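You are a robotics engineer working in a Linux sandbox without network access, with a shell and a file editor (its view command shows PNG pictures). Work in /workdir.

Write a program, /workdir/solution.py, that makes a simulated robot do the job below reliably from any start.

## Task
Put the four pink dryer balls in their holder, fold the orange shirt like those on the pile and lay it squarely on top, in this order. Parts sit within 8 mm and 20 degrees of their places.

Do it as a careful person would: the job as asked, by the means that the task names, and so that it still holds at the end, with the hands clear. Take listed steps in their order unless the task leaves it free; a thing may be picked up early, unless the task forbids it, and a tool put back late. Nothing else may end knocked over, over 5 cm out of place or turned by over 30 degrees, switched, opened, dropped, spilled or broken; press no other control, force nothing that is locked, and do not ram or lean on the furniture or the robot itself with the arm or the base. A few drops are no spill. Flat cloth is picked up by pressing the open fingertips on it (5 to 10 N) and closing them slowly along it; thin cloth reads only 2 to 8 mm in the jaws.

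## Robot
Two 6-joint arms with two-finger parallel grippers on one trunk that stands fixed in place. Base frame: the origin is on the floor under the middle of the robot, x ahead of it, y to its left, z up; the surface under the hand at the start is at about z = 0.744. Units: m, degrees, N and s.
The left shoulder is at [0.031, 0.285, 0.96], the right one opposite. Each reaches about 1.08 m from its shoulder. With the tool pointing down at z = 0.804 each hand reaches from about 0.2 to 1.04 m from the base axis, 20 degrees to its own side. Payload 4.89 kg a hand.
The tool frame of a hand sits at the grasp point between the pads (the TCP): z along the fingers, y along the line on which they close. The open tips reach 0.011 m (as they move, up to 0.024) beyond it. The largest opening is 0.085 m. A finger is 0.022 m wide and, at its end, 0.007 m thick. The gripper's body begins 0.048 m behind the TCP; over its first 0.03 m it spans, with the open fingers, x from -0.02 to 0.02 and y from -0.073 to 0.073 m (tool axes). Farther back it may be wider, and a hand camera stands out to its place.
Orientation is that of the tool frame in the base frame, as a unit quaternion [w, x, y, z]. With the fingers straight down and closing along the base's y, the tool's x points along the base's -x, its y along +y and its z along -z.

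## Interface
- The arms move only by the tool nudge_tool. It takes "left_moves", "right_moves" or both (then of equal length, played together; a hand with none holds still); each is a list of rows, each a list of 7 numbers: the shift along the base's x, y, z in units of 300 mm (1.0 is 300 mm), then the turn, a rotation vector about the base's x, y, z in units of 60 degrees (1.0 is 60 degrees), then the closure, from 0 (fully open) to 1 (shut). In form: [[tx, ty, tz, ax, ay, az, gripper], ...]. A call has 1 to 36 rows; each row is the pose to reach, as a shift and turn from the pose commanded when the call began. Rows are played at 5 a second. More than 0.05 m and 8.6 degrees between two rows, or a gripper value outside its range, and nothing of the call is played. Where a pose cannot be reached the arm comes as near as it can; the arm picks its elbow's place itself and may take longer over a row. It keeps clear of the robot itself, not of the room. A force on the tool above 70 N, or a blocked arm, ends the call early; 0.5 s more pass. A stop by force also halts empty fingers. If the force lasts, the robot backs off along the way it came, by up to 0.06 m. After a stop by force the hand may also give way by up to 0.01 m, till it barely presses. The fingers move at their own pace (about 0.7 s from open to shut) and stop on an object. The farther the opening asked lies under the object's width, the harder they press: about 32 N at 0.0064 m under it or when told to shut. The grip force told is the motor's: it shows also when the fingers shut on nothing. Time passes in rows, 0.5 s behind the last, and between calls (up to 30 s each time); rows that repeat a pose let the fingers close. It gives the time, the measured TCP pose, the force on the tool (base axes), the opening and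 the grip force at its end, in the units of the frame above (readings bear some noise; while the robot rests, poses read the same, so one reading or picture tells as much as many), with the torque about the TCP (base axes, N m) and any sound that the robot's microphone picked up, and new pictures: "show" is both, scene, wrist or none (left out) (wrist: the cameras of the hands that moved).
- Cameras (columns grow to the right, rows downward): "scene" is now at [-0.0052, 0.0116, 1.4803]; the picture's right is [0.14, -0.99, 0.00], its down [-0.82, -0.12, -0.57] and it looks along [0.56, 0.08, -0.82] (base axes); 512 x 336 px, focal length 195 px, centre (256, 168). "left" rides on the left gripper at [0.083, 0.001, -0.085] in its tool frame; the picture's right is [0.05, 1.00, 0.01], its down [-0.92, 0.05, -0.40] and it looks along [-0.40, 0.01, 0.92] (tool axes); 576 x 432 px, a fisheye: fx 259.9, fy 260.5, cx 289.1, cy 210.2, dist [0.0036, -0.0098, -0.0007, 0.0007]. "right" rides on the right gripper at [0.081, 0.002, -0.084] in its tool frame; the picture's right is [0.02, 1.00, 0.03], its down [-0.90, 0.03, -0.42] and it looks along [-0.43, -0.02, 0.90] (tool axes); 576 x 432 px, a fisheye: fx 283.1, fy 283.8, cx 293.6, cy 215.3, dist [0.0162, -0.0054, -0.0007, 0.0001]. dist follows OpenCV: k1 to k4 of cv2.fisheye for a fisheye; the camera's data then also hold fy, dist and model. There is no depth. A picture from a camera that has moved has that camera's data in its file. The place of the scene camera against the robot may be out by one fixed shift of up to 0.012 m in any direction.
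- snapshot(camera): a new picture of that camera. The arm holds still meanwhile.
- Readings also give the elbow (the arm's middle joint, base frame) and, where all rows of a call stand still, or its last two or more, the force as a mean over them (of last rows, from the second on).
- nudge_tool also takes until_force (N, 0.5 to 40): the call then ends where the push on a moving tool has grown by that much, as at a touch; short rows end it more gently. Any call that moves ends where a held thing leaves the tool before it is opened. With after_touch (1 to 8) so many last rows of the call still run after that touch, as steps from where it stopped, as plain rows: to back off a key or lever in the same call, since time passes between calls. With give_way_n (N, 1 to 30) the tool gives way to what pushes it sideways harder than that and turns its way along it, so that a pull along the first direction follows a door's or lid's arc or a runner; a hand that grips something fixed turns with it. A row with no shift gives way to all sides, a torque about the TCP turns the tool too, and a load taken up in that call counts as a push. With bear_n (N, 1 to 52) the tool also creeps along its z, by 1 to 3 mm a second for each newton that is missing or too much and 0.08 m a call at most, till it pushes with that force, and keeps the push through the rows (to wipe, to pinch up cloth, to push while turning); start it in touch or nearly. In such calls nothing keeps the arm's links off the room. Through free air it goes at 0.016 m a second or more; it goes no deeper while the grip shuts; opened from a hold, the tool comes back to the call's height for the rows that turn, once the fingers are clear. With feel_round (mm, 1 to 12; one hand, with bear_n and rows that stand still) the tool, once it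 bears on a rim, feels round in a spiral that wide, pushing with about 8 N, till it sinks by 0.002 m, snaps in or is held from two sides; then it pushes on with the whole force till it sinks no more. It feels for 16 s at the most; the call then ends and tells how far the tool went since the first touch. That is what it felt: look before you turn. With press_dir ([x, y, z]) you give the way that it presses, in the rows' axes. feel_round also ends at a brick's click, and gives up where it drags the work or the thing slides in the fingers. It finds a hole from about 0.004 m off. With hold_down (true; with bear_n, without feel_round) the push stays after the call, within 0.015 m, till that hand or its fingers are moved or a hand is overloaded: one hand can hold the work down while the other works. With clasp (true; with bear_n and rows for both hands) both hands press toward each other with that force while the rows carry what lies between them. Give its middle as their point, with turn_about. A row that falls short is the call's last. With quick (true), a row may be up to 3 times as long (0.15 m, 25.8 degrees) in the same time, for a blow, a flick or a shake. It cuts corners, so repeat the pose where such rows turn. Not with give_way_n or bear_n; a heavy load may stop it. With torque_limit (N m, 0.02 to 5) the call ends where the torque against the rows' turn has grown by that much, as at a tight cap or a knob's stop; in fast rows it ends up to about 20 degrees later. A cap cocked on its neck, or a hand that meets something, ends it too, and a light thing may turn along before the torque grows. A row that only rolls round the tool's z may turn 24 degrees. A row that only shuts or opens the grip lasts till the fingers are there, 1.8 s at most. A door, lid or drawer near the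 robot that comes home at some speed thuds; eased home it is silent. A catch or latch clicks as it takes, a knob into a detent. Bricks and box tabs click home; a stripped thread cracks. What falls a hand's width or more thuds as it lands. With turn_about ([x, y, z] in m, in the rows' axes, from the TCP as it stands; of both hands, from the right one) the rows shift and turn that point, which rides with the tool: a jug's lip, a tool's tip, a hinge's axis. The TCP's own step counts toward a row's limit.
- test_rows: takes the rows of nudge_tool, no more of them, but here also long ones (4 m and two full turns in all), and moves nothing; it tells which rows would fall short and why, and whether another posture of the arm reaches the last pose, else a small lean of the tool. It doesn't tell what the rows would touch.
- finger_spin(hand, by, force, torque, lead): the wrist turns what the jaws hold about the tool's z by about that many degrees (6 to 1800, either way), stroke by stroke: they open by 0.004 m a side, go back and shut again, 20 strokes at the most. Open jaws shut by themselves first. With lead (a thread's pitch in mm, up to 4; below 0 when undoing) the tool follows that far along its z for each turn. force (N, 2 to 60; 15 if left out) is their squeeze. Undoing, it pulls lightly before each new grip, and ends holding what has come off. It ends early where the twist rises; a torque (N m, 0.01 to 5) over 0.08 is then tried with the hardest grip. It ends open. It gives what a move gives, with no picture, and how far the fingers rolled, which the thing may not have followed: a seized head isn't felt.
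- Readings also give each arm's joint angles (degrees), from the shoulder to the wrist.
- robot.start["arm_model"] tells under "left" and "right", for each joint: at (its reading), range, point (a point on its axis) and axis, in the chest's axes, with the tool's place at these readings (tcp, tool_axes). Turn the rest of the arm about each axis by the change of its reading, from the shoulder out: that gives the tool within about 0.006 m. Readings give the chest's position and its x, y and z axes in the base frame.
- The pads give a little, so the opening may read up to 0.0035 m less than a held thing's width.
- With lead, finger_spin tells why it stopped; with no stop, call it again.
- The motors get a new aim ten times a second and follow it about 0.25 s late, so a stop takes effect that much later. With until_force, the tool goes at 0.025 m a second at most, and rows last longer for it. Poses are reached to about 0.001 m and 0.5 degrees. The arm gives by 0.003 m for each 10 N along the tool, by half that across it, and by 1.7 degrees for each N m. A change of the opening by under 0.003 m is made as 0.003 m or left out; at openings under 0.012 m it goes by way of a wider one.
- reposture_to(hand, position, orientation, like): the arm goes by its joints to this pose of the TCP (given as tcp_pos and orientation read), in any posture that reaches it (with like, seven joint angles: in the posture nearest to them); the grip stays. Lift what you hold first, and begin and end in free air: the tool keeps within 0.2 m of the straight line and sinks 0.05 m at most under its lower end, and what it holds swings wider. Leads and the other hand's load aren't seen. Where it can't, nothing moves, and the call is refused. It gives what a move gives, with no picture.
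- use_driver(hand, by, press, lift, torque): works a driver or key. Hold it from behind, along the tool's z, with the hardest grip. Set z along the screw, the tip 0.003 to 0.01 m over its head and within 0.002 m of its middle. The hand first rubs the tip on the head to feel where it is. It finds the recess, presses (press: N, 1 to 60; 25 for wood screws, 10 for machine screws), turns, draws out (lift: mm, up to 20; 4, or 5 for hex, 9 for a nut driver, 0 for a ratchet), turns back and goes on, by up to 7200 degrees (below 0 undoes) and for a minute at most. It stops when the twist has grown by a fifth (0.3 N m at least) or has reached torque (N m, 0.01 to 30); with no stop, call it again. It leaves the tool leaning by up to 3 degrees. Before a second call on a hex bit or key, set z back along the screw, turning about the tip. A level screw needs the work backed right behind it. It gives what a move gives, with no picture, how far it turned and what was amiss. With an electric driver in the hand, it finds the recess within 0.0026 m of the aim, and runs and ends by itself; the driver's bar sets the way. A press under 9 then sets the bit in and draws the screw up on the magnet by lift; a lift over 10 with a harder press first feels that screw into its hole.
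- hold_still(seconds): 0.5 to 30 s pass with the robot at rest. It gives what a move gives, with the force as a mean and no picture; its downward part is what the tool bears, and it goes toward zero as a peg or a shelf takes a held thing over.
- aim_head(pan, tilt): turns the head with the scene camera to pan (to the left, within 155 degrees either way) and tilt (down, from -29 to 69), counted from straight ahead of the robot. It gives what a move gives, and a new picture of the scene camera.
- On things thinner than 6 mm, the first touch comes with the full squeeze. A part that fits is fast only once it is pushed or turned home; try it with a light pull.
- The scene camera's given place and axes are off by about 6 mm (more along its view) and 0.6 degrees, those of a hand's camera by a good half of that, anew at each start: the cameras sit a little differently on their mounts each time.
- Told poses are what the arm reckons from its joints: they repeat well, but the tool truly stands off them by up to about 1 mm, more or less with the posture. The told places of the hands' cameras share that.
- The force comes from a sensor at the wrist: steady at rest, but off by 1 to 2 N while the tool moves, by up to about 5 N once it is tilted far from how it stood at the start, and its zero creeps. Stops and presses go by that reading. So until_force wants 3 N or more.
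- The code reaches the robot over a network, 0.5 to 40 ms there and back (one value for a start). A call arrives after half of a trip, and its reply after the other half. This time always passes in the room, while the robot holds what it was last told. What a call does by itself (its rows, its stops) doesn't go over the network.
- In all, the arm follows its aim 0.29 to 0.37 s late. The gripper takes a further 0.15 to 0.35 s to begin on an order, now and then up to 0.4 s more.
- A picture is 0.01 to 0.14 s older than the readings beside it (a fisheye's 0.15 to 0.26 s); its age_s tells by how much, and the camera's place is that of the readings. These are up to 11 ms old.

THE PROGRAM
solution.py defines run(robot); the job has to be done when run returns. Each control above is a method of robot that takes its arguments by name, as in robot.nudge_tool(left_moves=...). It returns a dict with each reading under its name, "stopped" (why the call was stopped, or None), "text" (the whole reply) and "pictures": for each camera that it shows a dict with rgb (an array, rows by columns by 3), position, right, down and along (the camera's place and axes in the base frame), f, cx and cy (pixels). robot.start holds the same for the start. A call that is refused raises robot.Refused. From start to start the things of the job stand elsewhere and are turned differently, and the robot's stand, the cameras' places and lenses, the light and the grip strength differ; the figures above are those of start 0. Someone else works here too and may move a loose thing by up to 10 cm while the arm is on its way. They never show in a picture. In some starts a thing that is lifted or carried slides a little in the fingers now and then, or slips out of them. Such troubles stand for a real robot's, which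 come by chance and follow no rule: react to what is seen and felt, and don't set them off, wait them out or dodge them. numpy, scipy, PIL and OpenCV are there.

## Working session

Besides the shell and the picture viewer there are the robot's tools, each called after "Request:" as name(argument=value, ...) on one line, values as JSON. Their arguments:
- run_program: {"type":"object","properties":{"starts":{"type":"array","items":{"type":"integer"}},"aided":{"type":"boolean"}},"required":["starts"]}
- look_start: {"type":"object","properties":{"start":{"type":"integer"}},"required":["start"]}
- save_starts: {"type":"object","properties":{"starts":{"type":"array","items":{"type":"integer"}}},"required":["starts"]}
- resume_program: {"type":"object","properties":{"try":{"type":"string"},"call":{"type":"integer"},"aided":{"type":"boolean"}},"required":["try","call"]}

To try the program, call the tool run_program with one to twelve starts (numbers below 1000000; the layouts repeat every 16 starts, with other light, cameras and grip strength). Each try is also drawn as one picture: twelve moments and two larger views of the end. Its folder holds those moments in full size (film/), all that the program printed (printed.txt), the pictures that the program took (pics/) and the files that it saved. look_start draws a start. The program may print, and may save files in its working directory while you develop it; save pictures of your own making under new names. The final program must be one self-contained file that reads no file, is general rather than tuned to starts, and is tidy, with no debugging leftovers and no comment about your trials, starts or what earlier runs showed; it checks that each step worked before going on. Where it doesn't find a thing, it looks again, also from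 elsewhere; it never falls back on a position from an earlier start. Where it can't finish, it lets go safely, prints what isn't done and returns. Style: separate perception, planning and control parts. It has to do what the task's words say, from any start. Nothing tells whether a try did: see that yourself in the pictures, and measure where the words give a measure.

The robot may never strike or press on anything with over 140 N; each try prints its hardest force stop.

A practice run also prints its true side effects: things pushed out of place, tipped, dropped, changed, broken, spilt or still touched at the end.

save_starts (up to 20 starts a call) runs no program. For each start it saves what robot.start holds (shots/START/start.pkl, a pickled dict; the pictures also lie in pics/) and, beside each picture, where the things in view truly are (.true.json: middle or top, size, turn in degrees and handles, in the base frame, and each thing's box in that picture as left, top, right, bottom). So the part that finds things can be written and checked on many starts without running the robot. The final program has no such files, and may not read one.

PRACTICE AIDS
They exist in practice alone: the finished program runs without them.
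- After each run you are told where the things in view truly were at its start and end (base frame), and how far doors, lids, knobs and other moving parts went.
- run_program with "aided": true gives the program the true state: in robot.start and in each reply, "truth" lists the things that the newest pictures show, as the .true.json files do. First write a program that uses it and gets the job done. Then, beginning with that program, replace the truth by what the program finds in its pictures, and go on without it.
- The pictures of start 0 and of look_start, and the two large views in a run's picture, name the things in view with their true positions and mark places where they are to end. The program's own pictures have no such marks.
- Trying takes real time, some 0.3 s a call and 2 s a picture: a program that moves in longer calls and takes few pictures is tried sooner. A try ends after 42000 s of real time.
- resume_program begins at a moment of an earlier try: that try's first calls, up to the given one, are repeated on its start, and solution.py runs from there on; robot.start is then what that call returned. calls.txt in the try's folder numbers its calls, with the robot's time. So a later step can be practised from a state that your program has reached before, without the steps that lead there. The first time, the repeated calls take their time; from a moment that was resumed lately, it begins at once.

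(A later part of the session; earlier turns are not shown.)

```bash
cd /workdir/dev; ls; wc -l src/*.py; cat src/45_shirt.py
```

```text
base0.py
build.py
c1.py
c2.pkl
c2.py
c3.py
c4.py
c5.py
c6.py
c7.py
c8.py
cam0.py
debug.py
e1.py
ed.py
ends.py
ev.sh
exp
fin.py
hm.py
judge.py
judge2.py
lay.py
lib.py
lib_old.py
lint.py
mock.py
mont.py
necks.pkl
necks.py
piles.pkl
prof.npy
rays_snippet.txt
sheet.py
side.py
sl.pkl
sl.py
sl2.py
sl3.py
smoke.py
solution_032.py
solution_038.py
sq.py
sq2.py
src
src_011
src_012
src_014
src_015
src_023
src_028
src_031
src_032
src_038
stages.py
t1.py
t10.py
t11.py
t12.py
t13.py
t14.py
t15.py
t16.py
t17.py
t18.py
t19.py
t2.py
t20.py
t21.py
t22.py
t23.py
t24.py
t25.py
t26.py
t27.py
t3.py
t30.py
t31.py
t32.py
t33.py
t34.py
t35.py
t36.py
t37.py
t38.py
t39.py
t4.py
t40.py
t41.py
t42.py
t43.py
t44.py
t45.py
t46.py
t47.py
t48.py
t49.py
t5.py
t6.py
t7.py
t8.py
t9.py
tops.py
util.py
zoom.py
   142 src/00_head.py
   232 src/10_percept.py
   270 src/12_percept_shirt.py
   190 src/20_plan.py
   438 src/22_plan_shirt.py
   157 src/30_control.py
   281 src/40_job.py
   469 src/45_shirt.py
    37 src/50_run.py
  2216 total
class ClothHandling:
    """Pinching, carrying, releasing and looking at the shirt on the table."""

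    def __init__(self, rig, scene):
        self.rig, self.scene = rig, scene
        self.yaws = {}

    def move(self, *legs):
        self._check_arrival(self.rig.move(*legs))

    def travel(self, poses, *then):
        """Take some hands to poses while an idle one waits on its own side."""
        idle = {hand: self.aside(hand) for hand in HANDS if not self.holds(hand)}
        self._check_arrival(self.rig.travel({**idle, **poses}, self.scene.clear_z, *then))

    def _check_arrival(self, arrived):
        if not arrived:
            self.rig.back_off()
            raise Setback("an arm was held up")

    def aside(self, hand):
        return Pose(np.array([0.42, 0.58 * SIDE[hand], self.scene.z + 0.3]), tool_axes(0), FULL_GAP)

    def holds(self, hand):
        return self.rig.aim[hand].gap == 0 and self.rig.gap(hand) > 0.0012

    def check_hold(self, *hands):
        if not all(self.holds(hand) for hand in hands):
            raise Setback("the shirt is not in the fingers")

    def view(self, centre, height, slant=0.22):
        """Look down on a place with the nearer hand."""
        hand = nearer_hand(centre)
        yaw = self.scene.table.yaw / 2 if height > 0.38 else None
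        self.travel({hand: viewpoint(hand, at(centre, self.scene.z), height, yaw, slant, 9)._replace(gap=FULL_GAP)},
                    pause(2))
        return self.rig.look(hand)

    def outline(self, view, centre, level):
        shape = Silhouette(view, self.scene.table, centre, self.scene.z + level)
        if shape.area < 0.002:
            raise Setback("the shirt is not where it was expected")
        self.scene.heap = shape.places.mean(0)
        return shape

    def silhouette(self, centre, height=0.46, level=0.004):
        return self.outline(self.view(centre, height), centre, level)

    def packet(self, near, level=0.0):
        """The folded shirt's silhouette and rectangle, where it lies about as the box `near`."""
        shape = self.outline(self.view(near.centre, level + 0.29, 0.05), near.centre, level + 0.014)
        return shape, shape.rectangle(near.yaw)

    def look_at_pile(self):
        scene = self.scene
        for height in (0.33, 0.45, 0.3, 0.36, 0.27):
            pile = find_top_shirt(self.view(scene.pile.centre, height, 0.05), scene.table, scene.pile.centre)
            if pile is not None:
                shift, scene.pile = distance(pile.centre, scene.pile.centre), pile
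                if shift < 0.03:
                    return pile
        raise Stuck("the top shirt of the pile is not to be seen")

    def pinch(self, spots, gap=0.04):
        """Press the open fingertips on the cloth and shut them along it.

        A spot is a place, a yaw and, if the hand is to turn far afterwards, that swing.
        """
        z = self.scene.z
        rots = {hand: level_jaws(hand, at(spot[0], z), nearest_yaw(hand, *spot), gap).rot
                for hand, spot in spots.items()}

        def poses(hands, height, opening):
            return {hand: tips_pose(at(spots[hand][0], z + height), rots[hand], opening) for hand in hands}

        self.yaws.update({hand: yaw_of(rot[:, 1]) - 90 for hand, rot in rots.items()})
        self.travel(poses(spots, 0.04, gap), Leg(poses(spots, 0.0005, gap), 0.07), pause(1),
                    Leg(poses(spots, 0.001, 0.0), rows=3))
        empty = [hand for hand in spots if not self.holds(hand)]
        if empty:
            self.move(Leg(poses(empty, 0.025, 0.0), SLOW), Leg({hand: Pose(gap=gap + 0.02) for hand in empty}),
                      Leg(poses(empty, -0.0005, gap + 0.02), 0.05), pause(1), Leg(poses(empty, 0.0, 0.0), rows=6))
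        self.check_hold(*spots)

    def scoop(self, grips, frame, rots, gaps):
        """Work one fingertip of each hand under an edge, up to its grip, while the jaws close in steps."""
        def poses(share, height, gap):
            return {hand: lower_tip_pose(grip.tip(frame, self.scene.z + height, share * (grip.depth + 0.008)),
                                         rots[hand], gap) for hand, grip in grips.items()}

        self.travel(poses(1, 0.04, gaps[0]), Leg(poses(1, 0.0, gaps[0]), 0.07))
        for share, gap in zip(np.linspace(1, 0, len(gaps))[1:], gaps[1:]):
            self.move(Leg({hand: Pose(gap=gap) for hand in grips}), Leg(poses(share, 0.0, gap), 0.05))
        self.move(Leg({hand: Pose(gap=0.0) for hand in grips}))
        self.check_hold(*grips)

    def press(self, strokes, yaw, gap, level):
        """Bring the fingertips down to a level at the start of each stroke and draw them to its end."""
        hand, z = nearer_hand(*strokes[0]), self.scene.z + level
        rot = level_jaws(hand, at(strokes[0][0], z), nearest_yaw(hand, strokes[0][0], yaw), gap).rot
        legs = []
        for start, end in strokes:
            above, down, across, away = ({hand: tips_pose(at(place, z + height), rot, gap)} for place, height
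                                         in ((start, 0.048), (start, 0.0), (end, 0.0), (end, 0.048)))
            legs += [Leg(above), Leg(down, 0.08), pause(1), Leg(across, 0.04, eased=True), Leg(away, 0.12)]
        self.travel(legs[0].poses, *legs[1:])

    def held(self, hand, place, height, swing=0.0):
        """The pose that brings what a hand pinches over a place, turned by `swing`."""
        return leaned(hand, at(place, self.scene.z + height), tool_axes(self.yaws[hand] + swing))

    def release(self, hands, gap=0.04, rows=1):
        aim = self.rig.aim
        opened = {hand: Pose(aim[hand].pos + (tip_reach(0) - tip_reach(gap)) * aim[hand].rot[:, 2], gap=gap)
                  for hand in hands}
        self.move(Leg(opened, rows=rows), pause(1),
                  Leg({hand: Pose(aim[hand].pos - 0.04 * aim[hand].rot[:, 2] + 0.02 * UP) for hand in hands}))

    def put_down(self):
        """Let go of the shirt, low over the open part of the table, and draw the hands back."""
        rig, scene = self.rig, self.scene
        for hand in sorted(HANDS, key=lambda hand: (self.holds(hand), rig.tips(hand)[2])):
            if self.holds(hand) and not self.holds(OTHER[hand]) and rig.tips(hand)[2] > scene.z + 0.05:
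                spot = plan_fold_frame(scene.table, scene.room).origin
                low = level_jaws(hand, at(spot, scene.z + 0.06), outward_yaw(hand, spot), 0.0)
                rig.travel({OTHER[hand]: self.aside(OTHER[hand])}, scene.clear_z)
                rig.travel({hand: low}, np.clip(rig.aim[hand].pos[2], scene.z + 0.35, scene.z + 0.55))
            here = rig.aim[hand]
            rig.move(Leg({hand: Pose(gap=max(here.gap, 0.04))}), pause(1),
                     Leg({hand: Pose(here.pos + 0.04 * UP - 0.06 * here.rot[:, 2])}, SLOW))


class Unfolding(ClothHandling):
    """Turns the shirt, however it lies, into one that lies flat on its front with its sleeves spread."""

    CUFF_TO_CUFF = 0.76
    hold_bearing, began_at_hem = 0.0, False

    def run(self):
        """Returns the silhouette and the axes of the flat shirt."""
        goal = plan_fold_frame(self.scene.table, self.scene.room)
        shape = self._find_shirt()
        hem = find_hem(shape, goal.yaw)
        self.began_at_hem = not self.began_at_hem and hem_lies_free(shape, hem, self.scene.room)
        if not self.began_at_hem:
            self._take_body(shape)
            shape, hem = self._lay_by_cuffs("left", 0.6)
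        for _ in range(3):
            shape, frame = self._spread_sleeves(*self._lay_by_hem(shape, hem, goal))
            if not shows_front(self.view(frame.to_base([0, -0.14]), 0.19, 0.05), self.scene.table, frame):
                return shape, frame
            cuffs = {hand: find_cuff(shape, frame, -SIDE[hand]) for hand in HANDS}
            hand = "left" if reach_cost("left", cuffs["left"][0]) < 0.17 else "right"
            self.pinch({hand: cuffs[hand]}, 0.06)
            shape, hem = self._lay_by_cuffs(hand, 0.8)
        raise Setback("the shirt does not come to lie on its front")

    def _find_shirt(self):
        scene = self.scene
        for lookout in range(len(scene.LOOKOUTS) + 2):
            shape = Silhouette(self.view(scene.heap, 0.42), scene.table, scene.heap, scene.z + 0.004)
            if shape.area > 0.012:
                shift, scene.heap = distance(scene.heap, shape.places.mean(0)), shape.places.mean(0)
                if shift < 0.08:
                    return shape
            else:
                sightings = (find_heap(view, scene.WORKSPACE, scene.z) for view in scene.overview(lookout))
                scene.heap = next((place for place in sightings if place is not None), scene.heap)
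        raise Stuck("the orange shirt is not to be seen on the table")

    def _take_body(self, shape):
        """Get the shirt's body into the left hand, by another part of it each time."""
        scene = self.scene
        if reach_cost("left", scene.heap) > 0.1:
            self._take_body_with("right", shape)
            self._hang(Trail(0.0, "right", plan_fold_frame(scene.table, scene.room).origin, None), 0.6)
            self.put_down()
            shape = self._find_shirt()
        self._take_body_with("left", shape)

    def _take_body_with(self, hand, shape):
        self.hold_bearing += 137.5
        spot = find_body_hold(shape, self.scene.room, self.hold_bearing)
        heights = (0.009, 0.003) if spot is None else (0.028,) if shape.area < 0.06 else ()
        if any(self._grab_heap(hand, height) for height in heights):
            return
        if spot is None:
            raise Setback("the shirt was not caught")
        self.pinch({hand: (spot, outward_yaw(hand, spot))})

    def _grab_heap(self, hand, height):
        """Take hold of the top of the crumpled shirt, after a last look from close by."""
        scene = self.scene
        for _ in range(4):
            spot, ground = scene.heap, scene.ground(scene.heap, 0.04)
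            low = level_jaws(hand, at(spot, ground + height), outward_yaw(hand, spot), 0.05)
            self.travel({hand: Pose(low.pos - 0.13 * low.rot[:, 2], low.rot, FULL_GAP)}, pause(2))
            self.outline(self.rig.look(hand), spot, ground - scene.z + 0.03)
            if distance(spot, scene.heap) < 0.035:
                break
        self.move(Leg({hand: low._replace(pos=low.pos + 0.06 * UP)}), Leg({hand: low}, SLOW),
                  Leg({hand: Pose(gap=0.0)}))
        return self.holds(hand)

    def _take_cuffs(self, holder, first_height):
        """Get one cuff into each hand: the lowest point of a hanging shirt is a cuff."""
        scene = self.scene
        trail = plan_trail(scene.table, scene.room, holder)
        self.rig.face(at(trail.start, scene.z + 0.2))
        for height in (first_height, 0.8, 0.8):
            self._hang(trail, height)
            length = hanging_length(self.rig.look("scene"), at(trail.start, scene.z + height), scene.z)
            if length > 0.62:
                return self._take_lowest_point(trail, self.CUFF_TO_CUFF, OTHER[holder])
            self._take_lowest_point(trail, length, holder)
        raise Setback("no cuff came to hang lowest")

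    def _hang(self, trail, height):
        """Lift the shirt over the start of the trail, straight up at first where other things are near."""
        holder, here = trail.holder, self.rig.aim[trail.holder].pos[:2]
        self.yaws[holder] = outward_yaw(holder, trail.start)
        first = here if self.scene.room(here) < 0.06 else (here + trail.start) / 2
        self.move(Leg({holder: self.held(holder, first, 0.38), OTHER[holder]: self.aside(OTHER[holder])}, BRISK),
                  Leg({holder: self.held(holder, trail.start, height - 0.08)}, BRISK),
                  Leg({holder: self.held(holder, trail.start, height)}), pause(2))
        self.scene.heap = trail.start
        self.check_hold(holder)

    def _take_lowest_point(self, trail, length, taker):
        """Trail the hanging shirt's tip out on the table and pinch it with `taker`."""
        scene, holder = self.scene, trail.holder
        if taker == holder:
            low = self.held(holder, trail.end, 0.07)
        else:
            low = self.held(holder, 0.85 * trail.end + 0.15 * trail.start, length - 0.24)
        self.move(Leg({holder: self.held(holder, trail.start, max(length, 0.2) + 0.02)}, BRISK),
                  Leg({holder: low}, 0.35, eased=True))
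        self.check_hold(holder)
        if taker == holder:
            self.release([holder], 0.07)
        spot = 0.8 * trail.start + 0.2 * trail.end
        watch = viewpoint(taker, at(spot if taker == holder else trail.start, scene.z), 0.27, scene.table.yaw)
        self.move(Leg({taker: watch._replace(gap=FULL_GAP)}, BRISK), pause(1))
        shape = self.outline(self.rig.look(taker), spot, 0.006)
        self.pinch({taker: shape.far_end(trail.end + 0.6 * unit(trail.end - trail.start))}, 0.06)

    def _pair(self, frame):
        """A function that gives both hands' poses for what they hold, at (u, v) and its mirror."""
        swing = wrap(frame.yaw + 90 - yaw_of(self.rig.tips("left") - self.rig.tips("right")))
        return lambda u, v, height: {hand: self.held(hand, frame.to_base([SIDE[hand] * u, v]), height, swing)
                                     for hand in HANDS}

    def _lay_by_cuffs(self, holder, first_height):
        """Stretch the shirt between its cuffs and draw it onto the table, so that its hem lies free."""
        rig, scene = self.rig, self.scene
        self._take_cuffs(holder, first_height)
        frame = plan_cuff_frame(scene.table, scene.room)
        both = self._pair(frame)
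        raised = {hand: Pose(at(pose.pos, max(pose.pos[2], scene.z + 0.2))) for hand, pose in rig.aim.items()}
        self.move(Leg(raised, 0.3), Leg(both(0.31, 0.2, 0.31), 0.3))
        rig.move(Leg(both(0.39, 0.2, 0.31), 0.025), until_force=3)
        self.check_hold(*HANDS)
        half = distance(rig.tips("left"), rig.tips("right")) / 2 - 0.008
        self.move(Leg(both(half, 0.3, 0.26)), pause(2), Leg(both(half, 0.07, 0.04)), Leg(both(half, 0, 0.012), 0.15))
        self.release(HANDS)
        shape = self.silhouette(frame.to_base([0, 0.1]), 0.4)
        hem = find_hem(shape, frame.yaw)
        if not hem_lies_free(shape, hem, scene.room):
            raise Setback("the hem does not lie free")
        return shape, hem

    def _lay_by_hem(self, shape, hem, goal):
        """Hang the shirt from the corners of its hem and draw it out on the table, collar first."""
        corners = {hand: find_hem_corner(shape, hem, SIDE[hand], 0.012) for hand in HANDS}
        self.pinch({hand: (corners[hand], hem.yaw) for hand in HANDS}, 0.03)
        half = distance(*corners.values()) / 2 - 0.005
        here, there = self._pair(Frame(hem.origin, hem.yaw)), self._pair(goal)
        self.move(Leg(here(half, 0.17, 0.1)), Leg(here(half, 0.14, 0.42), 0.3), Leg(there(half, -0.1, 0.52)),
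                  Leg(there(half, -0.33, 0.49)), pause(2))
        self.check_hold(*HANDS)
        descent = ((-0.33, 0.44), (-0.28, 0.375), (-0.14, 0.32), (0.12, 0.045))
        self.move(*[Leg(there(half, v, height)) for v, height in descent],
                  Leg(there(half, 0.175, 0.012), 0.15), Leg(there(half, 0.185, 0.002), SLOW))
        self.release(HANDS, 0.03, 3)
        return self._flat_shirt(goal.to_base([0, -0.04]), goal.yaw)

    def _flat_shirt(self, centre, yaw, least_scale=0.93):
        shape = self.silhouette(centre)
        frame = find_body(shape, yaw)
        if frame is None or frame.scale < least_scale:
            raise Setback("the shirt does not lie flat")
        return shape, frame

    def _spread_sleeves(self, shape, frame):
        """Lay both sleeves out to the sides, and stroke out a pleat that this leaves across the back."""
        full_scale = frame.scale
        for _ in range(3):
            cuffs = {hand: find_cuff(shape, frame, SIDE[hand])
                     for hand in HANDS if not sleeve_spread(shape, frame, SIDE[hand])}
            if not cuffs or any(distance(frame.to_local(place), (0, 0.1)) < 0.285 for place, _ in cuffs.values()):
                break
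            self._swing_out(shape, frame, cuffs)
            shape, frame = self._flat_shirt(frame.to_base([0, -0.02]), frame.yaw, 0.78)
        pleat = (full_scale - frame.scale) * (HEM_CORNER[1] - NECK_POINT[1])
        if pleat > 0.01:
            yoke = frame.to_base([0, NECK_POINT[1] + 0.04])
            self.press([(yoke, yoke - pleat * heading(frame.yaw))], frame.yaw, 0.07, 0.0005)
            shape, frame = self._flat_shirt(frame.to_base([0, -0.02]), frame.yaw)
        if min(np.abs(list(shape.span(frame, -0.12, 0.04).values()))) < 0.28:
            raise Setback("the sleeves do not lie spread")
        return shape, frame

    def _swing_out(self, shape, frame, cuffs):
        ways = {hand: FROM_UNDER if sleeve_turned_under(shape, frame, SIDE[hand]) else FROM_OVER for hand in cuffs}
        self.pinch({hand: (*cuffs[hand], -SIDE[hand] * ways[hand].swing) for hand in cuffs})
        paths = {hand: [self.held(hand, *step) for step in spreading_path(
            hand, frame, cuffs[hand][0], self.yaws[hand], self.scene.table, ways[hand])] for hand in cuffs}
        self.move(*[Leg(poses, 0.18) for poses in in_step(paths)])
        self.release(cuffs, 0.04, 3)


class Folding(ClothHandling):
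    """Folds the flat shirt: both sides with their sleeves onto its back, then the collar to the hem."""

    SLEEVE_PINCH = 0.04
    BULGE = 0.011
    HEM_TUCK = 0.052

    def run(self, shape, frame):
        """Returns the silhouette and the rectangle of the folded shirt, its yaw toward its collar."""
        half = self.scene.pile.size.mean() / 2 - self.BULGE
        first = nearer_hand(frame.origin)
        ends = [find_sleeve_end(shape, frame, SIDE[hand]) for hand in (first, OTHER[first])]
        frame, bottom = Frame(frame.origin, frame.yaw), frame.scale * HEM_CORNER[1]
        for end in ends:
            self._fold_side(frame, end, half)
        shape = self.silhouette(frame.origin, 0.36, 0.01)
        for widest in (half + 0.014, half + 0.018):
            wide = [hand for hand, u in shape.span(frame, bottom - 0.04, bottom + 0.06).items() if abs(u) > widest]
            for hand in wide:
                self._fold_hem_corner(frame, shape.span(frame, bottom - 0.045, bottom - 0.025)[hand], bottom - 0.035)
            if wide:
                shape = self.silhouette(frame.origin, 0.36, 0.01)
            strip = shape.rectangle(frame.yaw)
            frame, bottom = Frame(strip.centre, strip.yaw), strip.size[0] / 2
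        self._fold_in_half(shape, frame, bottom)
        return self.packet(Box(frame.to_base([0, bottom / 2]), None, frame.yaw))

    def _fold_side(self, frame, sleeve_end, half):
        """Take the end of a sleeve to its mirror image, so that the side follows, and then toward the hem."""
        path = side_fold_path(frame, sleeve_end, half, self.SLEEVE_PINCH)
        hand = nearer_hand(sleeve_end, *(step[0] for step in path))
        self.pinch({hand: (sleeve_end, frame.yaw)}, self.SLEEVE_PINCH)
        self.move(*[Leg({hand: self.held(hand, *step)}, 0.2) for step in path[:5]], pause(1),
                  *[Leg({hand: self.held(hand, *step)}, 0.2) for step in path[5:]])
        self.check_hold(hand)
        self.release([hand], 0.035)

    def _fold_hem_corner(self, frame, edge, v):
        """Turn in a corner of the hem that has not followed its side."""
        side = np.sign(edge)
        corner = frame.to_base([edge - side * 0.01, v])
        hand = nearer_hand(corner)
        self.pinch({hand: (corner, frame.yaw)}, 0.03)
        self.rig.move(*[Leg({hand: self.held(hand, frame.to_base([side * u, v]), height)}, SLOW)
                        for u, height in ((0.09, 0.02), (self.HEM_TUCK + 0.015, 0.024), (self.HEM_TUCK, 0.01))])
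        self.release([hand], 0.02)

    def _fold_in_half(self, shape, frame, bottom):
        """Take both shoulders from the sides and turn them over onto the hem."""
        scene, aim = self.scene, self.rig.aim
        start, end = 0.03 - bottom, bottom - 0.032
        edges = shape.span(frame, start - 0.01, start + 0.01)
        plans = {hand: plan_half_fold(hand, frame, edges[hand] - SIDE[hand] * SHOULDER_DEPTH, start, end,
                                      scene.z, scene.ground) for hand in HANDS}
        self.scoop({hand: plans[hand].grip for hand in HANDS}, frame, {hand: plans[hand].rot for hand in HANDS},
                   (0.045, 0.028, 0.014))
        self.move(*[Leg(poses, 0.2) for poses in in_step({hand: plans[hand].path for hand in HANDS})])
        self.move(Leg({hand: Pose(gap=0.025) for hand in HANDS}),
                  Leg({hand: Pose(aim[hand].pos - 0.05 * aim[hand].rot[:, 2]) for hand in HANDS}, SLOW))


class Stacking(ClothHandling):
    """Lays the folded shirt on the pile. It hangs from its open end on the way, which keeps it folded."""

    SIDE_YIELD, COLLAR_YIELD = 0.009, -0.006
    SCOOP_GAPS = (0.08, 0.06, 0.042, 0.024)

    def run(self, shape, packet):
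        """Returns the silhouette and the rectangle of the shirt as it then lies on the pile."""
        pile = self.look_at_pile()
        v = packet.size[0] / 2 - 0.04
        edges = shape.span(Frame(packet.centre, packet.yaw), v - 0.01, v + 0.01)
        places = {hand: (edges[hand] - SIDE[hand] * SIDE_DEPTH, v) for hand in HANDS}
        if not self._carry_by_sides(places, packet, advanced(pile, self.SIDE_YIELD), PILE_HEIGHT):
            hand = nearer_hand(pile.centre)
            self._carry_by_collar(hand, self._hand_over(places, packet, hand), advanced(pile, self.COLLAR_YIELD))
        self._pat_flat(self._centre(pile))
        return self.packet(pile, PILE_HEIGHT)

    def _carry_by_sides(self, places, packet, target, level):
        """Lay the packet on a target with both hands. Returns whether both reach that far."""
        z = self.scene.z
        carry = plan_side_carry(places, packet, z, target, z + level, self.scene.ground)
        if carry is not None:
            self.scoop(carry.grips, Frame(packet.centre, packet.yaw), carry.rots, self.SCOOP_GAPS)
            self._carry(carry)
        return carry is not None

    def _hand_over(self, places, packet, hand):
        """Lay the packet where the one hand that reaches the pile can take it."""
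        scene = self.scene
        for box in islice(stopovers(scene.table, scene.room, scene.ground, packet, scene.pile, hand), 6):
            if self._carry_by_sides(places, packet, box, 0.0):
                return self.packet(box)[1]
        return packet

    def _carry_by_collar(self, hand, packet, target):
        """Lay the packet on the pile with one hand; the other props it up while a finger passes under it."""
        scene, helper, grip = self.scene, OTHER[hand], collar_grip(hand, packet)
        carry = plan_carry({hand: grip}, packet, scene.z, target, scene.z + PILE_HEIGHT, scene.ground)
        if carry is None:
            raise Setback("the arms find no way to the pile")
        prop = plan_propping(helper, packet, scene.z, scene.ground)
        above, before, under, *narrowing = entering_poses(grip, packet, scene.z)
        self.scoop({helper: prop.grip}, Frame(packet.centre, packet.yaw), {helper: prop.raised.rot}, self.SCOOP_GAPS)
        self.move(Leg({helper: prop.raised}, SLOW))
        self.travel({hand: above}, Leg({hand: before}, 0.07))
        self.move(Leg({hand: under}, 0.06))
        self.move(Leg({helper: prop.lowered}, SLOW),
                  *[Leg({helper: pose}, speed) for pose, speed in zip(prop.leaving, (0.02, 0.06, 0.15))])
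        for pose in narrowing:
            self.move(Leg({hand: Pose(gap=pose.gap)}), Leg({hand: pose}, 0.05))
        self.move(Leg({hand: Pose(gap=0.0)}))
        self.move(Leg({helper: self.aside(helper)}, BRISK))
        self._carry(carry)

    def _carry(self, carry):
        self.move(*[Leg(poses, SLOW) for poses in carry.rising])
        slack = self._pull_taut(carry.rising[-1]) if len(carry.grips) > 1 else 0.0
        self.check_hold(*carry.grips)
        crossing, laying, (opened, withdrawn, raised) = ([parted(poses, slack) for poses in steps]
                                                         for steps in (carry.crossing, carry.laying, carry.leaving))
        self.move(*[Leg(poses) for poses in crossing], pause(1))
        self.check_hold(*carry.grips)
        self.move(*[Leg(poses, 0.08) for poses in laying])
        self.move(Leg(opened, 0.03), pause(1), Leg(withdrawn, 0.06), Leg(raised, 0.15))

    def _pull_taut(self, poses):
        """Move both hands apart till the cloth between them draws. Returns the slack that each took up."""
        self.rig.move(Leg(parted(poses, 0.011), 0.006), until_force=3)
        return np.mean([distance(self.rig.aim[hand].pos, pose.pos) for hand, pose in poses.items()]) - 0.003

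    def _centre(self, pile):
        """Stroke the shirt to the middle of the pile. Returns its rectangle."""
        packet = self.packet(pile, PILE_HEIGHT)[1]
        for _ in range(2):
            stroke = plan_centring_stroke(packet, pile)
            if stroke is None:
                break
            self.press([stroke], pile.yaw + 90, 0.07, PILE_HEIGHT + 0.01)
            packet = self.packet(pile, PILE_HEIGHT)[1]
        return packet

    def _pat_flat(self, packet):
        places = Frame(packet.centre, packet.yaw).to_base(PATS)
        self.press(list(zip(places, places)), packet.yaw + 90, 0.03, PILE_HEIGHT + 0.013)
```

```bash
cd /workdir/dev; cat src/22_plan_shirt.py; cat src/50_run.py
```

```text
def leaned(hand, tips, rot, gap=0.0):
    """A pose with the fingertips at `tips`, swung outward from `rot` no more than reaching needs."""
    axis = at(-left_of(heading(outward_yaw(hand, tips))), 0)
    homeward = at(unit(ARM_BASE[hand][:2] - tips[:2]), 0)
    for short in np.arange(0, 0.3, 0.02):
        for angle in range(0, int(np.interp(tips[2] - NOMINAL_TABLE_Z, (0.01, 0.25), (41, 101))), 5):
            pose = tips_pose(tips + short * homeward, turn(axis, angle) @ rot, gap)
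            if reaches(hand, *pose[:2], 0.02):
                return pose
    return tips_pose(tips, rot, gap)


def tips_pose(tips, rot, gap):
    """The pose that has the lowest edge of the fingertips at the height of `tips`."""
    return Pose(tips + FINGER_WIDTH / 2 * abs(rot[2, 0]) * UP - tip_reach(gap) * rot[:, 2], rot, gap)


def level_jaws(hand, tips, yaw, gap):
    """A pose whose jaws close level, as nearly across `yaw` as reaching allows."""
    outward = outward_yaw(hand, tips)
    for share in (0.0, 0.25, 0.5, 0.75, 1.0):
        for lean in range(0, 41, 5):
            pose = tips_pose(tips, tool_axes(yaw + share * wrap(outward - yaw), lean), gap)
            if reaches(hand, *pose[:2]):
                return pose
    return pose


def edge_axes(inward, tilt, camera_side):
    """Jaws one over the other, for an edge: the tips swing toward the yaw `inward` by `tilt`.

    The camera is to the left (`camera_side` 1) or to the right (-1) of that way.
    """
    return tool_axes(inward - 90 * camera_side, 0.0, tilt * camera_side)


def lower_tip_pose(tip, rot, gap):
    """The pose that has the outer edge of the lower fingertip at `tip`."""
    return tips_pose(tip + (gap / 2 + FINGER_THICKNESS) * np.sign(rot[2, 1]) * rot[:, 1], rot, gap)


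def nearest_yaw(hand, place, yaw, swing=0.0):
    """Of the two yaws that close the jaws along the same line, the easier one to `swing` from."""
    best = outward_yaw(hand, place) - np.clip(swing / 2, -68, 68)
    return best + wrap(yaw - best, 180)


def nearer_hand(*places):
    return min(HANDS, key=lambda hand: max(distance(ARM_BASE[hand][:2], place[:2]) for place in places))


def reach_cost(hand, places, height=0.0):
    """Zero where a hand works at ease at a height over the table; steep where it cannot."""
    radius = np.linalg.norm(places - ARM_BASE[hand][:2], axis=-1)
    limit = np.interp(height, (0.0, 0.4, 0.6, 0.82), (1.04, 1.03, 0.98, 0.85))
    return (np.maximum(radius - limit + 0.17, 0) + 20 * np.maximum(radius - limit, 0)
            + 5 * np.maximum(0.38 - radius, 0))


def crowding_cost(free, wanted):
    """Grows as cloth comes nearer than `wanted` to other things or to the table's edges."""
    return np.maximum(wanted - free, 0) + 60 * np.maximum(0.015 - free, 0)


def table_places(table, step=0.02):
    deep, aside = np.meshgrid(np.arange(0.02, table.DEPTH, step), np.arange(0.05, 1.1, step))
    return table.corner + deep.reshape(-1, 1) * table.inward + aside.reshape(-1, 1) * table.rightward


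def covering(outline):
    """Places along an outline and inside it, dense enough to miss no obstacle."""
    inner = [place for place in Grid((0.0, 0.0), 0.5, 0.1).places().reshape(-1, 2)
             if cv2.pointPolygonTest(outline.astype(np.float32), tuple(place), True) > 0.02]
    return np.vstack([along([*outline, outline[0]], 0.06), inner])


Trail = namedtuple("Trail", "cost holder start end")


def plan_trail(table, room, holder, length=0.42):
    """A stroke that trails the hanging shirt's tip out on the table, toward the free hand."""
    options = []
    starts = table_places(table)
    for swing in (0, -20, 20):
        way = SIDE[holder] * heading(table.yaw + 90 + swing)
        track = starts[:, None] + np.linspace(0, length, 7)[:, None] * way
        cost = (crowding_cost(np.minimum(room(track), table.margin(track)).min(1) - 0.11, 0.08)
                + reach_cost(holder, starts, 0.82) + reach_cost(holder, track[:, -1], 0.5)
                + 2 * reach_cost(OTHER[holder], track[:, 2]) + 0.05 * np.abs(track[:, 1, 1]) + abs(swing) / 2000)
        options.append(Trail(cost.min(), holder, *track[cost.argmin(), [0, -1]]))
    return min(options, key=lambda option: option.cost)


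def plan_frame(table, room, lying, swept, wrists, grips):
    """The best axes for the shirt on the table, with its hem away from the robot.

    In those axes the outline `lying` has to be on the table, `swept` clear of other things and
    `wrists` clear of the wall; `grips` are the left hand's (u, v, height), which the right hand mirrors.
    """
    origins, options = table_places(table), []
    for swing in range(-40, 57, 6):
        frame = Frame(origins[:, None], table.yaw + swing)
        cost = (crowding_cost(room(frame.to_base(covering(swept))).min(1), 0.05)
                + 0.7 * np.maximum(0.01 - table.margin(frame.to_base(swept)), 0).sum(1)
                + crowding_cost(table.margin(frame.to_base(lying)).min(1), 0.04)
                + 3 * crowding_cost(table.DEPTH - table.depth_of(frame.to_base(wrists)).max(1), 0.1)
                + 0.05 * np.abs(origins[:, 1]) + abs(frame.yaw) / 1500)
        for hand in HANDS:
            for u, v, height in grips:
                cost += reach_cost(hand, frame.to_base([SIDE[hand] * u, v])[:, 0], height)
        options += [(cost[index], Frame(origins[index], frame.yaw)) for index in np.argsort(cost)[:40]]

    def crossing(frame):
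        return max(clash(*(arm_spheres(hand, leaned(hand, at(frame.to_base([SIDE[hand] * u, v]), table.z + height),
                                                    tool_axes(frame.yaw))) for hand in HANDS))
                   for u, v, height in grips if u > 0.1)

    return cheapest(options, lambda frame: 40 * crossing(frame))[1]


def plan_cuff_frame(table, room):
    """Where the shirt is laid while it is held by both cuffs."""
    return plan_frame(table, room, mirrored([(0.25, 0), (0.14, 0.21)]),
                      mirrored([(0.43, -0.03), (0.43, 0.16), (0.2, 0.34)]), mirrored([(0.38, 0.3)]),
                      [(0.38, 0, 0), (0.38, 0.3, 0.33), (0.11, 0.18, 0)])


def plan_fold_frame(table, room):
    """Where the shirt is spread out and folded."""
    return plan_frame(table, room, mirrored([(0.06, -0.2), (0.16, -0.16), (0.27, -0.05), (0.27, 0.0), (0.14, 0.21)]),
                      mirrored([(0.24, -0.28), (0.39, -0.1), (0.39, 0.02), (0.2, 0.22)]), mirrored([(0.27, 0.17)]),
                      [(0.11, 0.185, 0), (0.105, -0.33, 0.49), (0.16, -0.22, 0), (0.36, -0.02, 0), (0.06, 0.17, 0)])


# How a trailing sleeve is spread: its final bearing from the armpit and the cuff's outward turn.
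Spreading = namedtuple("Spreading", "bearing swing")
FROM_OVER, FROM_UNDER = Spreading(-10, 10), Spreading(-17, 220)


def spreading_path(hand, frame, cuff, yaw, table, way):
    """(place, height, swing) that take a cuff, pinched at `yaw`, out to where the sleeve lies at ease."""
    side = SIDE[hand]
    start = frame.to_local(cuff) * [side, 1] - ARMPIT
    length = distance(CUFF, ARMPIT) - 0.03
    if table.margin(cuff) < 0.035:
        length = np.clip(np.linalg.norm(start) - 0.03, 0.13, length)

    def place(share, reach):
        bearing = yaw_of(start) + share * (way.bearing - yaw_of(start))
        return frame.to_base((ARMPIT + reach * length * heading(bearing)) * [side, 1])

    free = 152 + side * wrap(yaw - outward_yaw(hand, cuff)) + side * (
        outward_yaw(hand, cuff) - outward_yaw(hand, place(1, 1)))
    swing = -side * min(way.swing * (yaw_of(start) < -50), free)
    steps = ((0.25, 0.75, 0.08), (0.8, 0.68, 0.1), (1.0, 0.9, 0.04), (1.0, 1.0, 0.012), (1.0, 0.98, 0.003))
    return [(place(share, reach), height, swing * share) for share, reach, height in steps]


def turning_path(start, end, floor):
    """(place, height) of the arc that folds cloth over, halfway between two places."""
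    middle, radius = (start + end) / 2, distance(start, end) / 2
    return [(middle + out * (start - middle), floor + up * radius)
            for out, up in ((0.94, 0.33), (0.3, 0.84), (-0.33, 0.87), (-0.82, 0.48), (-1.0, 0.05))]


# A sleeve is taken across the back to v = ACROSS_V, and then turned toward the hem about a crease
# that is given by a point and its normal.
ACROSS_V = -0.045
SLEEVE_CREASE = np.array([-0.053, -0.009]), heading(37)
SLEEVE_TURN = 68


def side_fold_path(frame, sleeve_end, half, pinch):
    """(place, height, swing) that fold a side over at `half` from the middle and lay its sleeve along it."""
    local = frame.to_local(sleeve_end)
    mirror = np.array([np.sign(local[0]), 1])
    start = local * mirror - [pinch / 2, 0]
    straight = ARMPIT + distance(start, ARMPIT) * unit(CUFF - ARMPIT)
    across = np.array([2 * half - straight[0], ACROSS_V])
    steps = [(*step, 0.0) for step in turning_path(start, across, 0.008)]
    point, normal = SLEEVE_CREASE
    beyond = (point - across) @ normal
    if beyond > 0.035:
        steps += [(*step, -SLEEVE_TURN * share * mirror[0]) for step, share
                  in zip(turning_path(across, across + 2 * beyond * normal, 0.012), (0.1, 0.4, 0.7, 0.95, 1.0))]
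    return [(frame.to_base(place * mirror), height, swing) for place, height, swing in steps]


class Grip(namedtuple("Grip", "place depth inward camera_side slew", defaults=(0.0,))):
    """A hold `depth` inside an edge of the shirt, in its axes; the fingers point `slew` off `inward`."""

    def tip(self, frame, z, short=0.0):
        """Where the fingertips are on their way in, `short` of the grip's depth."""
        way = heading(frame.yaw + self.inward + 0.7 * self.slew) / heading(0.7 * self.slew)[0]
        return at(frame.to_base(self.place) - short * (1 + abs(self.slew) / 300) * way, z)

    def axes(self, frame, tilt, droop):
        """The tool's axes, with the cloth sloping down from the fingers by `droop`."""
        return (turn(at(-frame.axes[0], 0), droop)
                @ edge_axes(frame.yaw + self.inward + self.slew, tilt, self.camera_side))


def grip_pose(hand, grip, frame, z, gap, ground, tilt, roll=None):
    """The pose for a grip, as near to `tilt` as the arm allows.

    `roll` turns the jaws about the fingers, as far as the wrist lets it; it is given as the
    angle and the wrist's roll to be expected there.
    """
    tip = grip.tip(frame, z)

    def pose(option):
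        rot = grip.axes(frame, *option)
        if roll:
            rot = rot @ turn(UP, roll[0])
            wrist = roll[1] + wrap(posture(hand, *tips_pose(tip, rot, gap)[:2]).roll - roll[1])
            rot = rot @ turn(UP, np.clip(wrist, -160, 160) - wrist)
        return lower_tip_pose(tip, rot, gap) if gap else tips_pose(tip, rot, gap)

    options = [(angle, droop) for angle in range(tilt, 27, -4) for droop in range(0, 51, 5)]
    options.sort(key=lambda option: tilt - option[0] + 0.8 * option[1])
    return easiest(hand, map(pose, options), ground)


SHOULDER_DEPTH, SIDE_DEPTH, COLLAR_DEPTH = 0.02, 0.03, 0.054


def side_grips(hand, place, slews):
    return [Grip(np.array(place), SIDE_DEPTH, -90 * SIDE[hand], -SIDE[hand], slew * SIDE[hand]) for slew in slews]


def awkwardness(*angles):
    """What it costs, beside a strain, to be off the best angles by so much."""
    return np.sum(np.square(angles)) / 1200 ** 2


def gripping_cost(hand, grip, frame, z, ground):
    pose = grip_pose(hand, grip, frame, z, 0.024, ground, 48)
    droop, tilt = np.degrees(np.arcsin(np.abs(pose.rot[2, :2])))
    return strain(hand, pose, ground) + awkwardness(2.5 * (48 - tilt), 2.5 * droop, grip.slew)


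HalfFold = namedtuple("HalfFold", "grip rot path")
SHOULDER_SPREAD = 0.007


def plan_half_fold(hand, frame, u, start, end, z, ground):
    """A grip on a shoulder and the poses that turn it over, from v = `start` to v = `end`."""
    side = SIDE[hand]

    def middle_roll(camera_side):
        rot = edge_axes(frame.yaw - 90 * side, 48, camera_side) @ turn(UP, -90 * side)
        return posture(hand, at(frame.to_base([u, 0]), z + 0.15), rot).roll

    camera_side = min((1, -1), key=lambda option: abs(middle_roll(option)) - 10 * side * option)
    slew = min(side_grips(hand, (u, end), range(0, 61, 10)),
               key=lambda grip: gripping_cost(hand, grip, frame, z + 0.02, ground)).slew

    def pose(share, rise, angle, tilt, gap=0.0):
        place = np.array([u + side * SHOULDER_SPREAD * min(2 * share, 1), start + share * (end - start)])
        grip = Grip(place, SHOULDER_DEPTH, -90 * side, camera_side, share * slew)
        return grip_pose(hand, grip, frame, z + rise * (end - start), gap, ground, tilt,
                         roll=(-side * angle, middle_roll(camera_side) + side * (90 - angle)))

    steps = ((0.03, 0.14, 15, 40), (0.2, 0.34, 50, 44), (0.47, 0.45, 90, 48), (0.75, 0.4, 130, 48),
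             (0.93, 0.21, 165, 48), (1.0, 0.085, 180, 48))
    return HalfFold(Grip(np.array([u, start]), SHOULDER_DEPTH, -90 * side, camera_side), pose(0, 0, 0, 36, 0.014).rot,
                    [pose(*step) for step in steps])


# How the held edge of a packet goes from hanging over sloping to lying: the shares of the packet's
# length by which it is back and up, and the best tilt and droop of the fingers there.
Stage = namedtuple("Stage", "back rise angles")
IN_ONE_HAND = Stage(0.8, 1.0, (60, -10)), Stage(0.15, 0.47, (60, 0))
IN_BOTH_HANDS = Stage(1.0, 1.0, (40, 30)), Stage(0.25, 0.47, (50, 20))
LYING = Stage(0.0, 0.05, (50, 0))
PACKET_HEIGHT = 0.035
SLEW_DRIFT = 0.014  # how far a packet hangs away from a hand whose fingers are fully slewed

Carry = namedtuple("Carry", "grips rots rising crossing laying leaving")


def holding_pose(grip, packet, z, stage, angles):
    """The pose of a hand that holds a packet at a stage of laying it on a surface at height z."""
    frame, length = Frame(packet.centre, packet.yaw), grip.place[1] + packet.size[0] / 2
    tip = grip._replace(place=grip.place - [0, stage.back * length]).tip(frame, z + stage.rise * length)
    return lower_tip_pose(tip, grip.axes(frame, *angles), 0.008)._replace(gap=0.0)


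def leaving_poses(grip, packet, z, rot):
    """The poses in which a hand opens and draws away from a packet that it has laid down."""
    steps = ((0.012, 0.007), (grip.depth + 0.012, 0.016), (grip.depth + 0.016, 0.07))
    return [lower_tip_pose(grip.tip(Frame(packet.centre, packet.yaw), z + rise, short), rot, 0.036)
            for short, rise in steps]


def holding_choices(hand, grip, packet, z, stage, ground, bias=0):
    """(cost, tilt and droop, the arm's spheres) for the ways in which a hand can hold the packet."""
    def below(places, radii):
        on_packet = (stage is LYING) & (box_distance(packet, places) < radii - 0.01)
        return np.maximum(ground(places, radii), on_packet * (z + PACKET_HEIGHT))

    found = []
    for angles in product(range(0, 61, 10), range(-40, 61, 10)):
        poses = [holding_pose(grip, packet, z, stage, angles)]
        if stage is LYING:
            poses += leaving_poses(grip, packet, z, poses[0].rot)[1:]
        cost = max(strain(hand, pose, below) for pose in poses)
        if cost < BEARABLE_STRAIN:
            found.append((cost + awkwardness(*np.subtract(angles, stage.angles) - bias), angles,
                          np.vstack([arm_spheres(hand, pose) for pose in poses])))
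    return found


def best_together(choices):
    """The cost and the angles of the best choice for each hand, with the arms clear of each other."""
    cost, best = cheapest(((sum(choice[0] for choice in pair), pair) for pair in product(*choices)),
                          lambda pair: clash(*(choice[2] for choice in pair)))
    return cost, best and [choice[1] for choice in best]


def grip_pairs(places, packet, z, target, target_z, ground):
    """Grips on both sides of the packet, those first that are easiest to take and to lay on the target."""
    def options(hand):
        return [(grip, gripping_cost(hand, grip, Frame(packet.centre, packet.yaw), z, ground),
                 holding_choices(hand, grip, target, target_z, LYING, ground))
                for grip in side_grips(hand, places[hand], range(-60, 61, 20))]

    pairs = []
    for pair in product(*map(options, HANDS)):
        grips, costs, choices = zip(*pair)
        pairs.append((sum(costs) + best_together(choices)[0], dict(zip(HANDS, grips))))
    return [grips for cost, grips in sorted(pairs, key=lambda pair: pair[0]) if cost < 2 * BEARABLE_STRAIN]


def plan_carry(grips, packet, z, target, target_z, ground):
    """Poses that lift the packet till it hangs and lay it on the target; None if the arms cannot."""
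    def box(share):
        return Box(packet.centre + share * (target.centre - packet.centre), packet.size,
                   packet.yaw + share * wrap(target.yaw - packet.yaw))

    def poses(share, level, stage, angles):
        return {hand: holding_pose(grips[hand], box(share), level, stage, pair) for hand, pair in zip(grips, angles)}

    hanging, sloping = IN_BOTH_HANDS if len(grips) > 1 else IN_ONE_HAND
    high, stations = max(z, target_z) + 0.025, (0.0, 0.45, 0.7, 0.85, 1.0)
    steps = [(0.0, z, sloping), *((share, high, hanging) for share in stations),
             *((1.0, target_z, stage) for stage in (hanging, sloping, LYING))]
    keys, biases = [], np.zeros((len(grips), 2))
    for share, level, stage in reversed(steps):
        keys.insert(0, best_together([holding_choices(hand, grips[hand], box(share), level, stage, ground, bias)
                                      for hand, bias in zip(grips, biases)])[1])
        if keys[0] is None:
            return None
        biases = np.subtract(keys[0], stage.angles) / 2
    shares = (1 - np.cos(np.linspace(0, np.pi, int(distance(packet.centre, target.centre) / 0.018) + 6))) / 2
    crossing = [poses(share, high, hanging, interp1d(stations, keys[1:-3], axis=0)(share)) for share in shares[1:]]
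    solved = [poses(*step, angles) for step, angles in zip(steps, keys)]
    rising, laying = solved[:2], solved[-3:]
    leaving = in_step({hand: leaving_poses(grips[hand], target, target_z, laying[-1][hand].rot) for hand in grips})
    taking = {hand: grip_pose(hand, grip, Frame(packet.centre, packet.yaw), z, 0.024, ground, 48)
              for hand, grip in grips.items()}
    between = [{hand: halfway(a[hand], b[hand]) for hand in grips} for a, b in zip(solved, solved[1:])]
    if any(joint_strain(step, ground) > BEARABLE_STRAIN for step in (taking, *solved, *between, *crossing, *leaving)):
        return None
    return Carry(grips, {hand: pose.rot for hand, pose in taking.items()}, rising, crossing, laying, leaving)


def plan_side_carry(places, packet, z, target, target_z, ground):
    """The best carry with one hand at each of two places; None if there is none."""
    for grips in grip_pairs(places, packet, z, target, target_z, ground)[:12]:
        drift = SLEW_DRIFT * sum(SIDE[hand] * (grip.slew / 60) ** 2 for hand, grip in grips.items())
        aim = target._replace(centre=Frame(target.centre, target.yaw).to_base([drift, 0]))
        carry = plan_carry(grips, packet, z, aim, target_z, ground)
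        if carry is not None:
            return carry
    return None


def parted(poses, by):
    """Poses with each hand's fingertips moved so far from the middle between them."""
    tips = {hand: (pose.pos + tip_reach(pose.gap) * pose.rot[:, 2])[:2] for hand, pose in poses.items()}
    middle = np.mean(list(tips.values()), axis=0)
    return {hand: pose._replace(pos=pose.pos + by * at(unit(tips[hand] - middle), 0)) for hand, pose in poses.items()}


def collar_grip(hand, packet):
    """A grip on the middle of the collar's edge, with the camera away from the other hand."""
    return Grip(np.array([0.0, packet.size[0] / 2 - COLLAR_DEPTH]), COLLAR_DEPTH, 180.0, -SIDE[hand])


def entering_poses(grip, packet, z):
    """The poses in which a hand comes down before the packet, reaches under it and narrows its jaws."""
    frame, before = Frame(packet.centre, packet.yaw), grip.depth + 0.01
    steps = ((before, 0.04, FULL_GAP, 52), (before, 0.001, FULL_GAP, 52), (0.0, 0.001, FULL_GAP, 52),
             (0.0, 0.001, 0.06, 50), (0.0, 0.001, 0.03, 48))
    return [lower_tip_pose(grip.tip(frame, z + height, short), grip.axes(frame, tilt, 0), gap)
            for short, height, gap, tilt in steps]


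Propping = namedtuple("Propping", "grip raised lowered leaving")


def plan_propping(hand, packet, z, ground):
    """A grip on a hand's own side of the packet, and the poses that hold that side up and set it down again."""
    frame = Frame(packet.centre, packet.yaw)
    place = SIDE[hand] * (packet.size[1] / 2 - SIDE_DEPTH), packet.size[0] / 2 - 0.045
    grip = min(side_grips(hand, place, range(-20, 61, 20)),
               key=lambda option: gripping_cost(hand, option, frame, z, ground))
    rot = grip_pose(hand, grip, frame, z, 0.024, ground, 48).rot
    raised, lowered = (lower_tip_pose(grip.tip(frame, z + height, short), rot, 0.008)._replace(gap=0.0)
                       for height, short in ((0.05, -0.006), (0.008, 0.0)))
    return Propping(grip, raised, lowered, leaving_poses(grip, packet, z, rot))


def stopovers(table, room, ground, packet, target, hand):
    """Free places on the table from which `hand` can take the packet by its collar, the best first."""
    places = table_places(table, 0.05)
    places = places[(room(places) > 0.17) & (table.margin(places) > 0.13)]
    for place in sorted(places, key=lambda place: distance(place, packet.centre)):
        box = Box(place, packet.size, packet.yaw + wrap(target.yaw - packet.yaw) / 2)
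        if all(strain(hand, pose, ground) == 0 for pose in entering_poses(collar_grip(hand, box), box, table.z)):
            yield box


# Where a packet is thickest, in its own axes.
PATS = np.vstack([mirrored([(0.045, 0.015), (0.052, -0.04), (0.018, -0.042)]), [(0.0, -0.015)]])


def plan_centring_stroke(packet, pile):
    """A stroke on the packet's leading side that draws it sideways to the pile's middle; None if it is there."""
    frame = Frame(pile.centre, pile.yaw)
    u, v = frame.to_local(packet.centre)
    if abs(u) < 0.009:
        return None
    reach = np.array([0.04, 0.04 + min(1.4 * abs(u) + 0.004, 0.03)])
    return frame.to_base(np.c_[u - np.sign(u) * reach, [v - 0.01] * 2])


def fold_and_stack(rig, scene):
    """Fold the shirt and lay it on the pile, beginning again till it lies there neatly."""
    unfolding, folding, stacking = (step(rig, scene) for step in (Unfolding, Folding, Stacking))
    stacking.look_at_pile()
    while True:
        try:
            shape, packet = folding.run(*unfolding.run())
            flaw = fold_flaw(shape, packet, scene.pile)
            if flaw is None or rig.time > PATIENCE:
                spare = 0.007 if rig.time < 0.6 * PATIENCE else 0.0
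                flaw = stack_flaw(*stacking.run(shape, packet), scene.pile, spare)
        except Setback as setback:
            flaw = str(setback)
        if flaw is None:
            return
        if rig.time > PATIENCE:
            raise Stuck(flaw)
        print(f"Beginning again with the shirt: {flaw}.")
        unfolding.put_down()


def run(robot):
    rig = Rig(robot)
    scene = Scene(rig)
    undone = ["the balls are not all in their holder", "the shirt does not lie neatly folded on the pile"]
    try:
        scene.survey()
        BallStowing(rig, scene).run()
        del undone[0]
        fold_and_stack(rig, scene)
        undone = ["a ball has left the holder"]
        BallStowing(rig, scene).run()
        print("Done: the balls are in their holder and the folded shirt lies on the pile.")
    except (Stuck, robot.Refused) as reason:
        BallStowing(rig, scene).put_down()
        ClothHandling(rig, scene).put_down()
        print(f"Not done: {' and '.join(undone)} ({reason}).")
```

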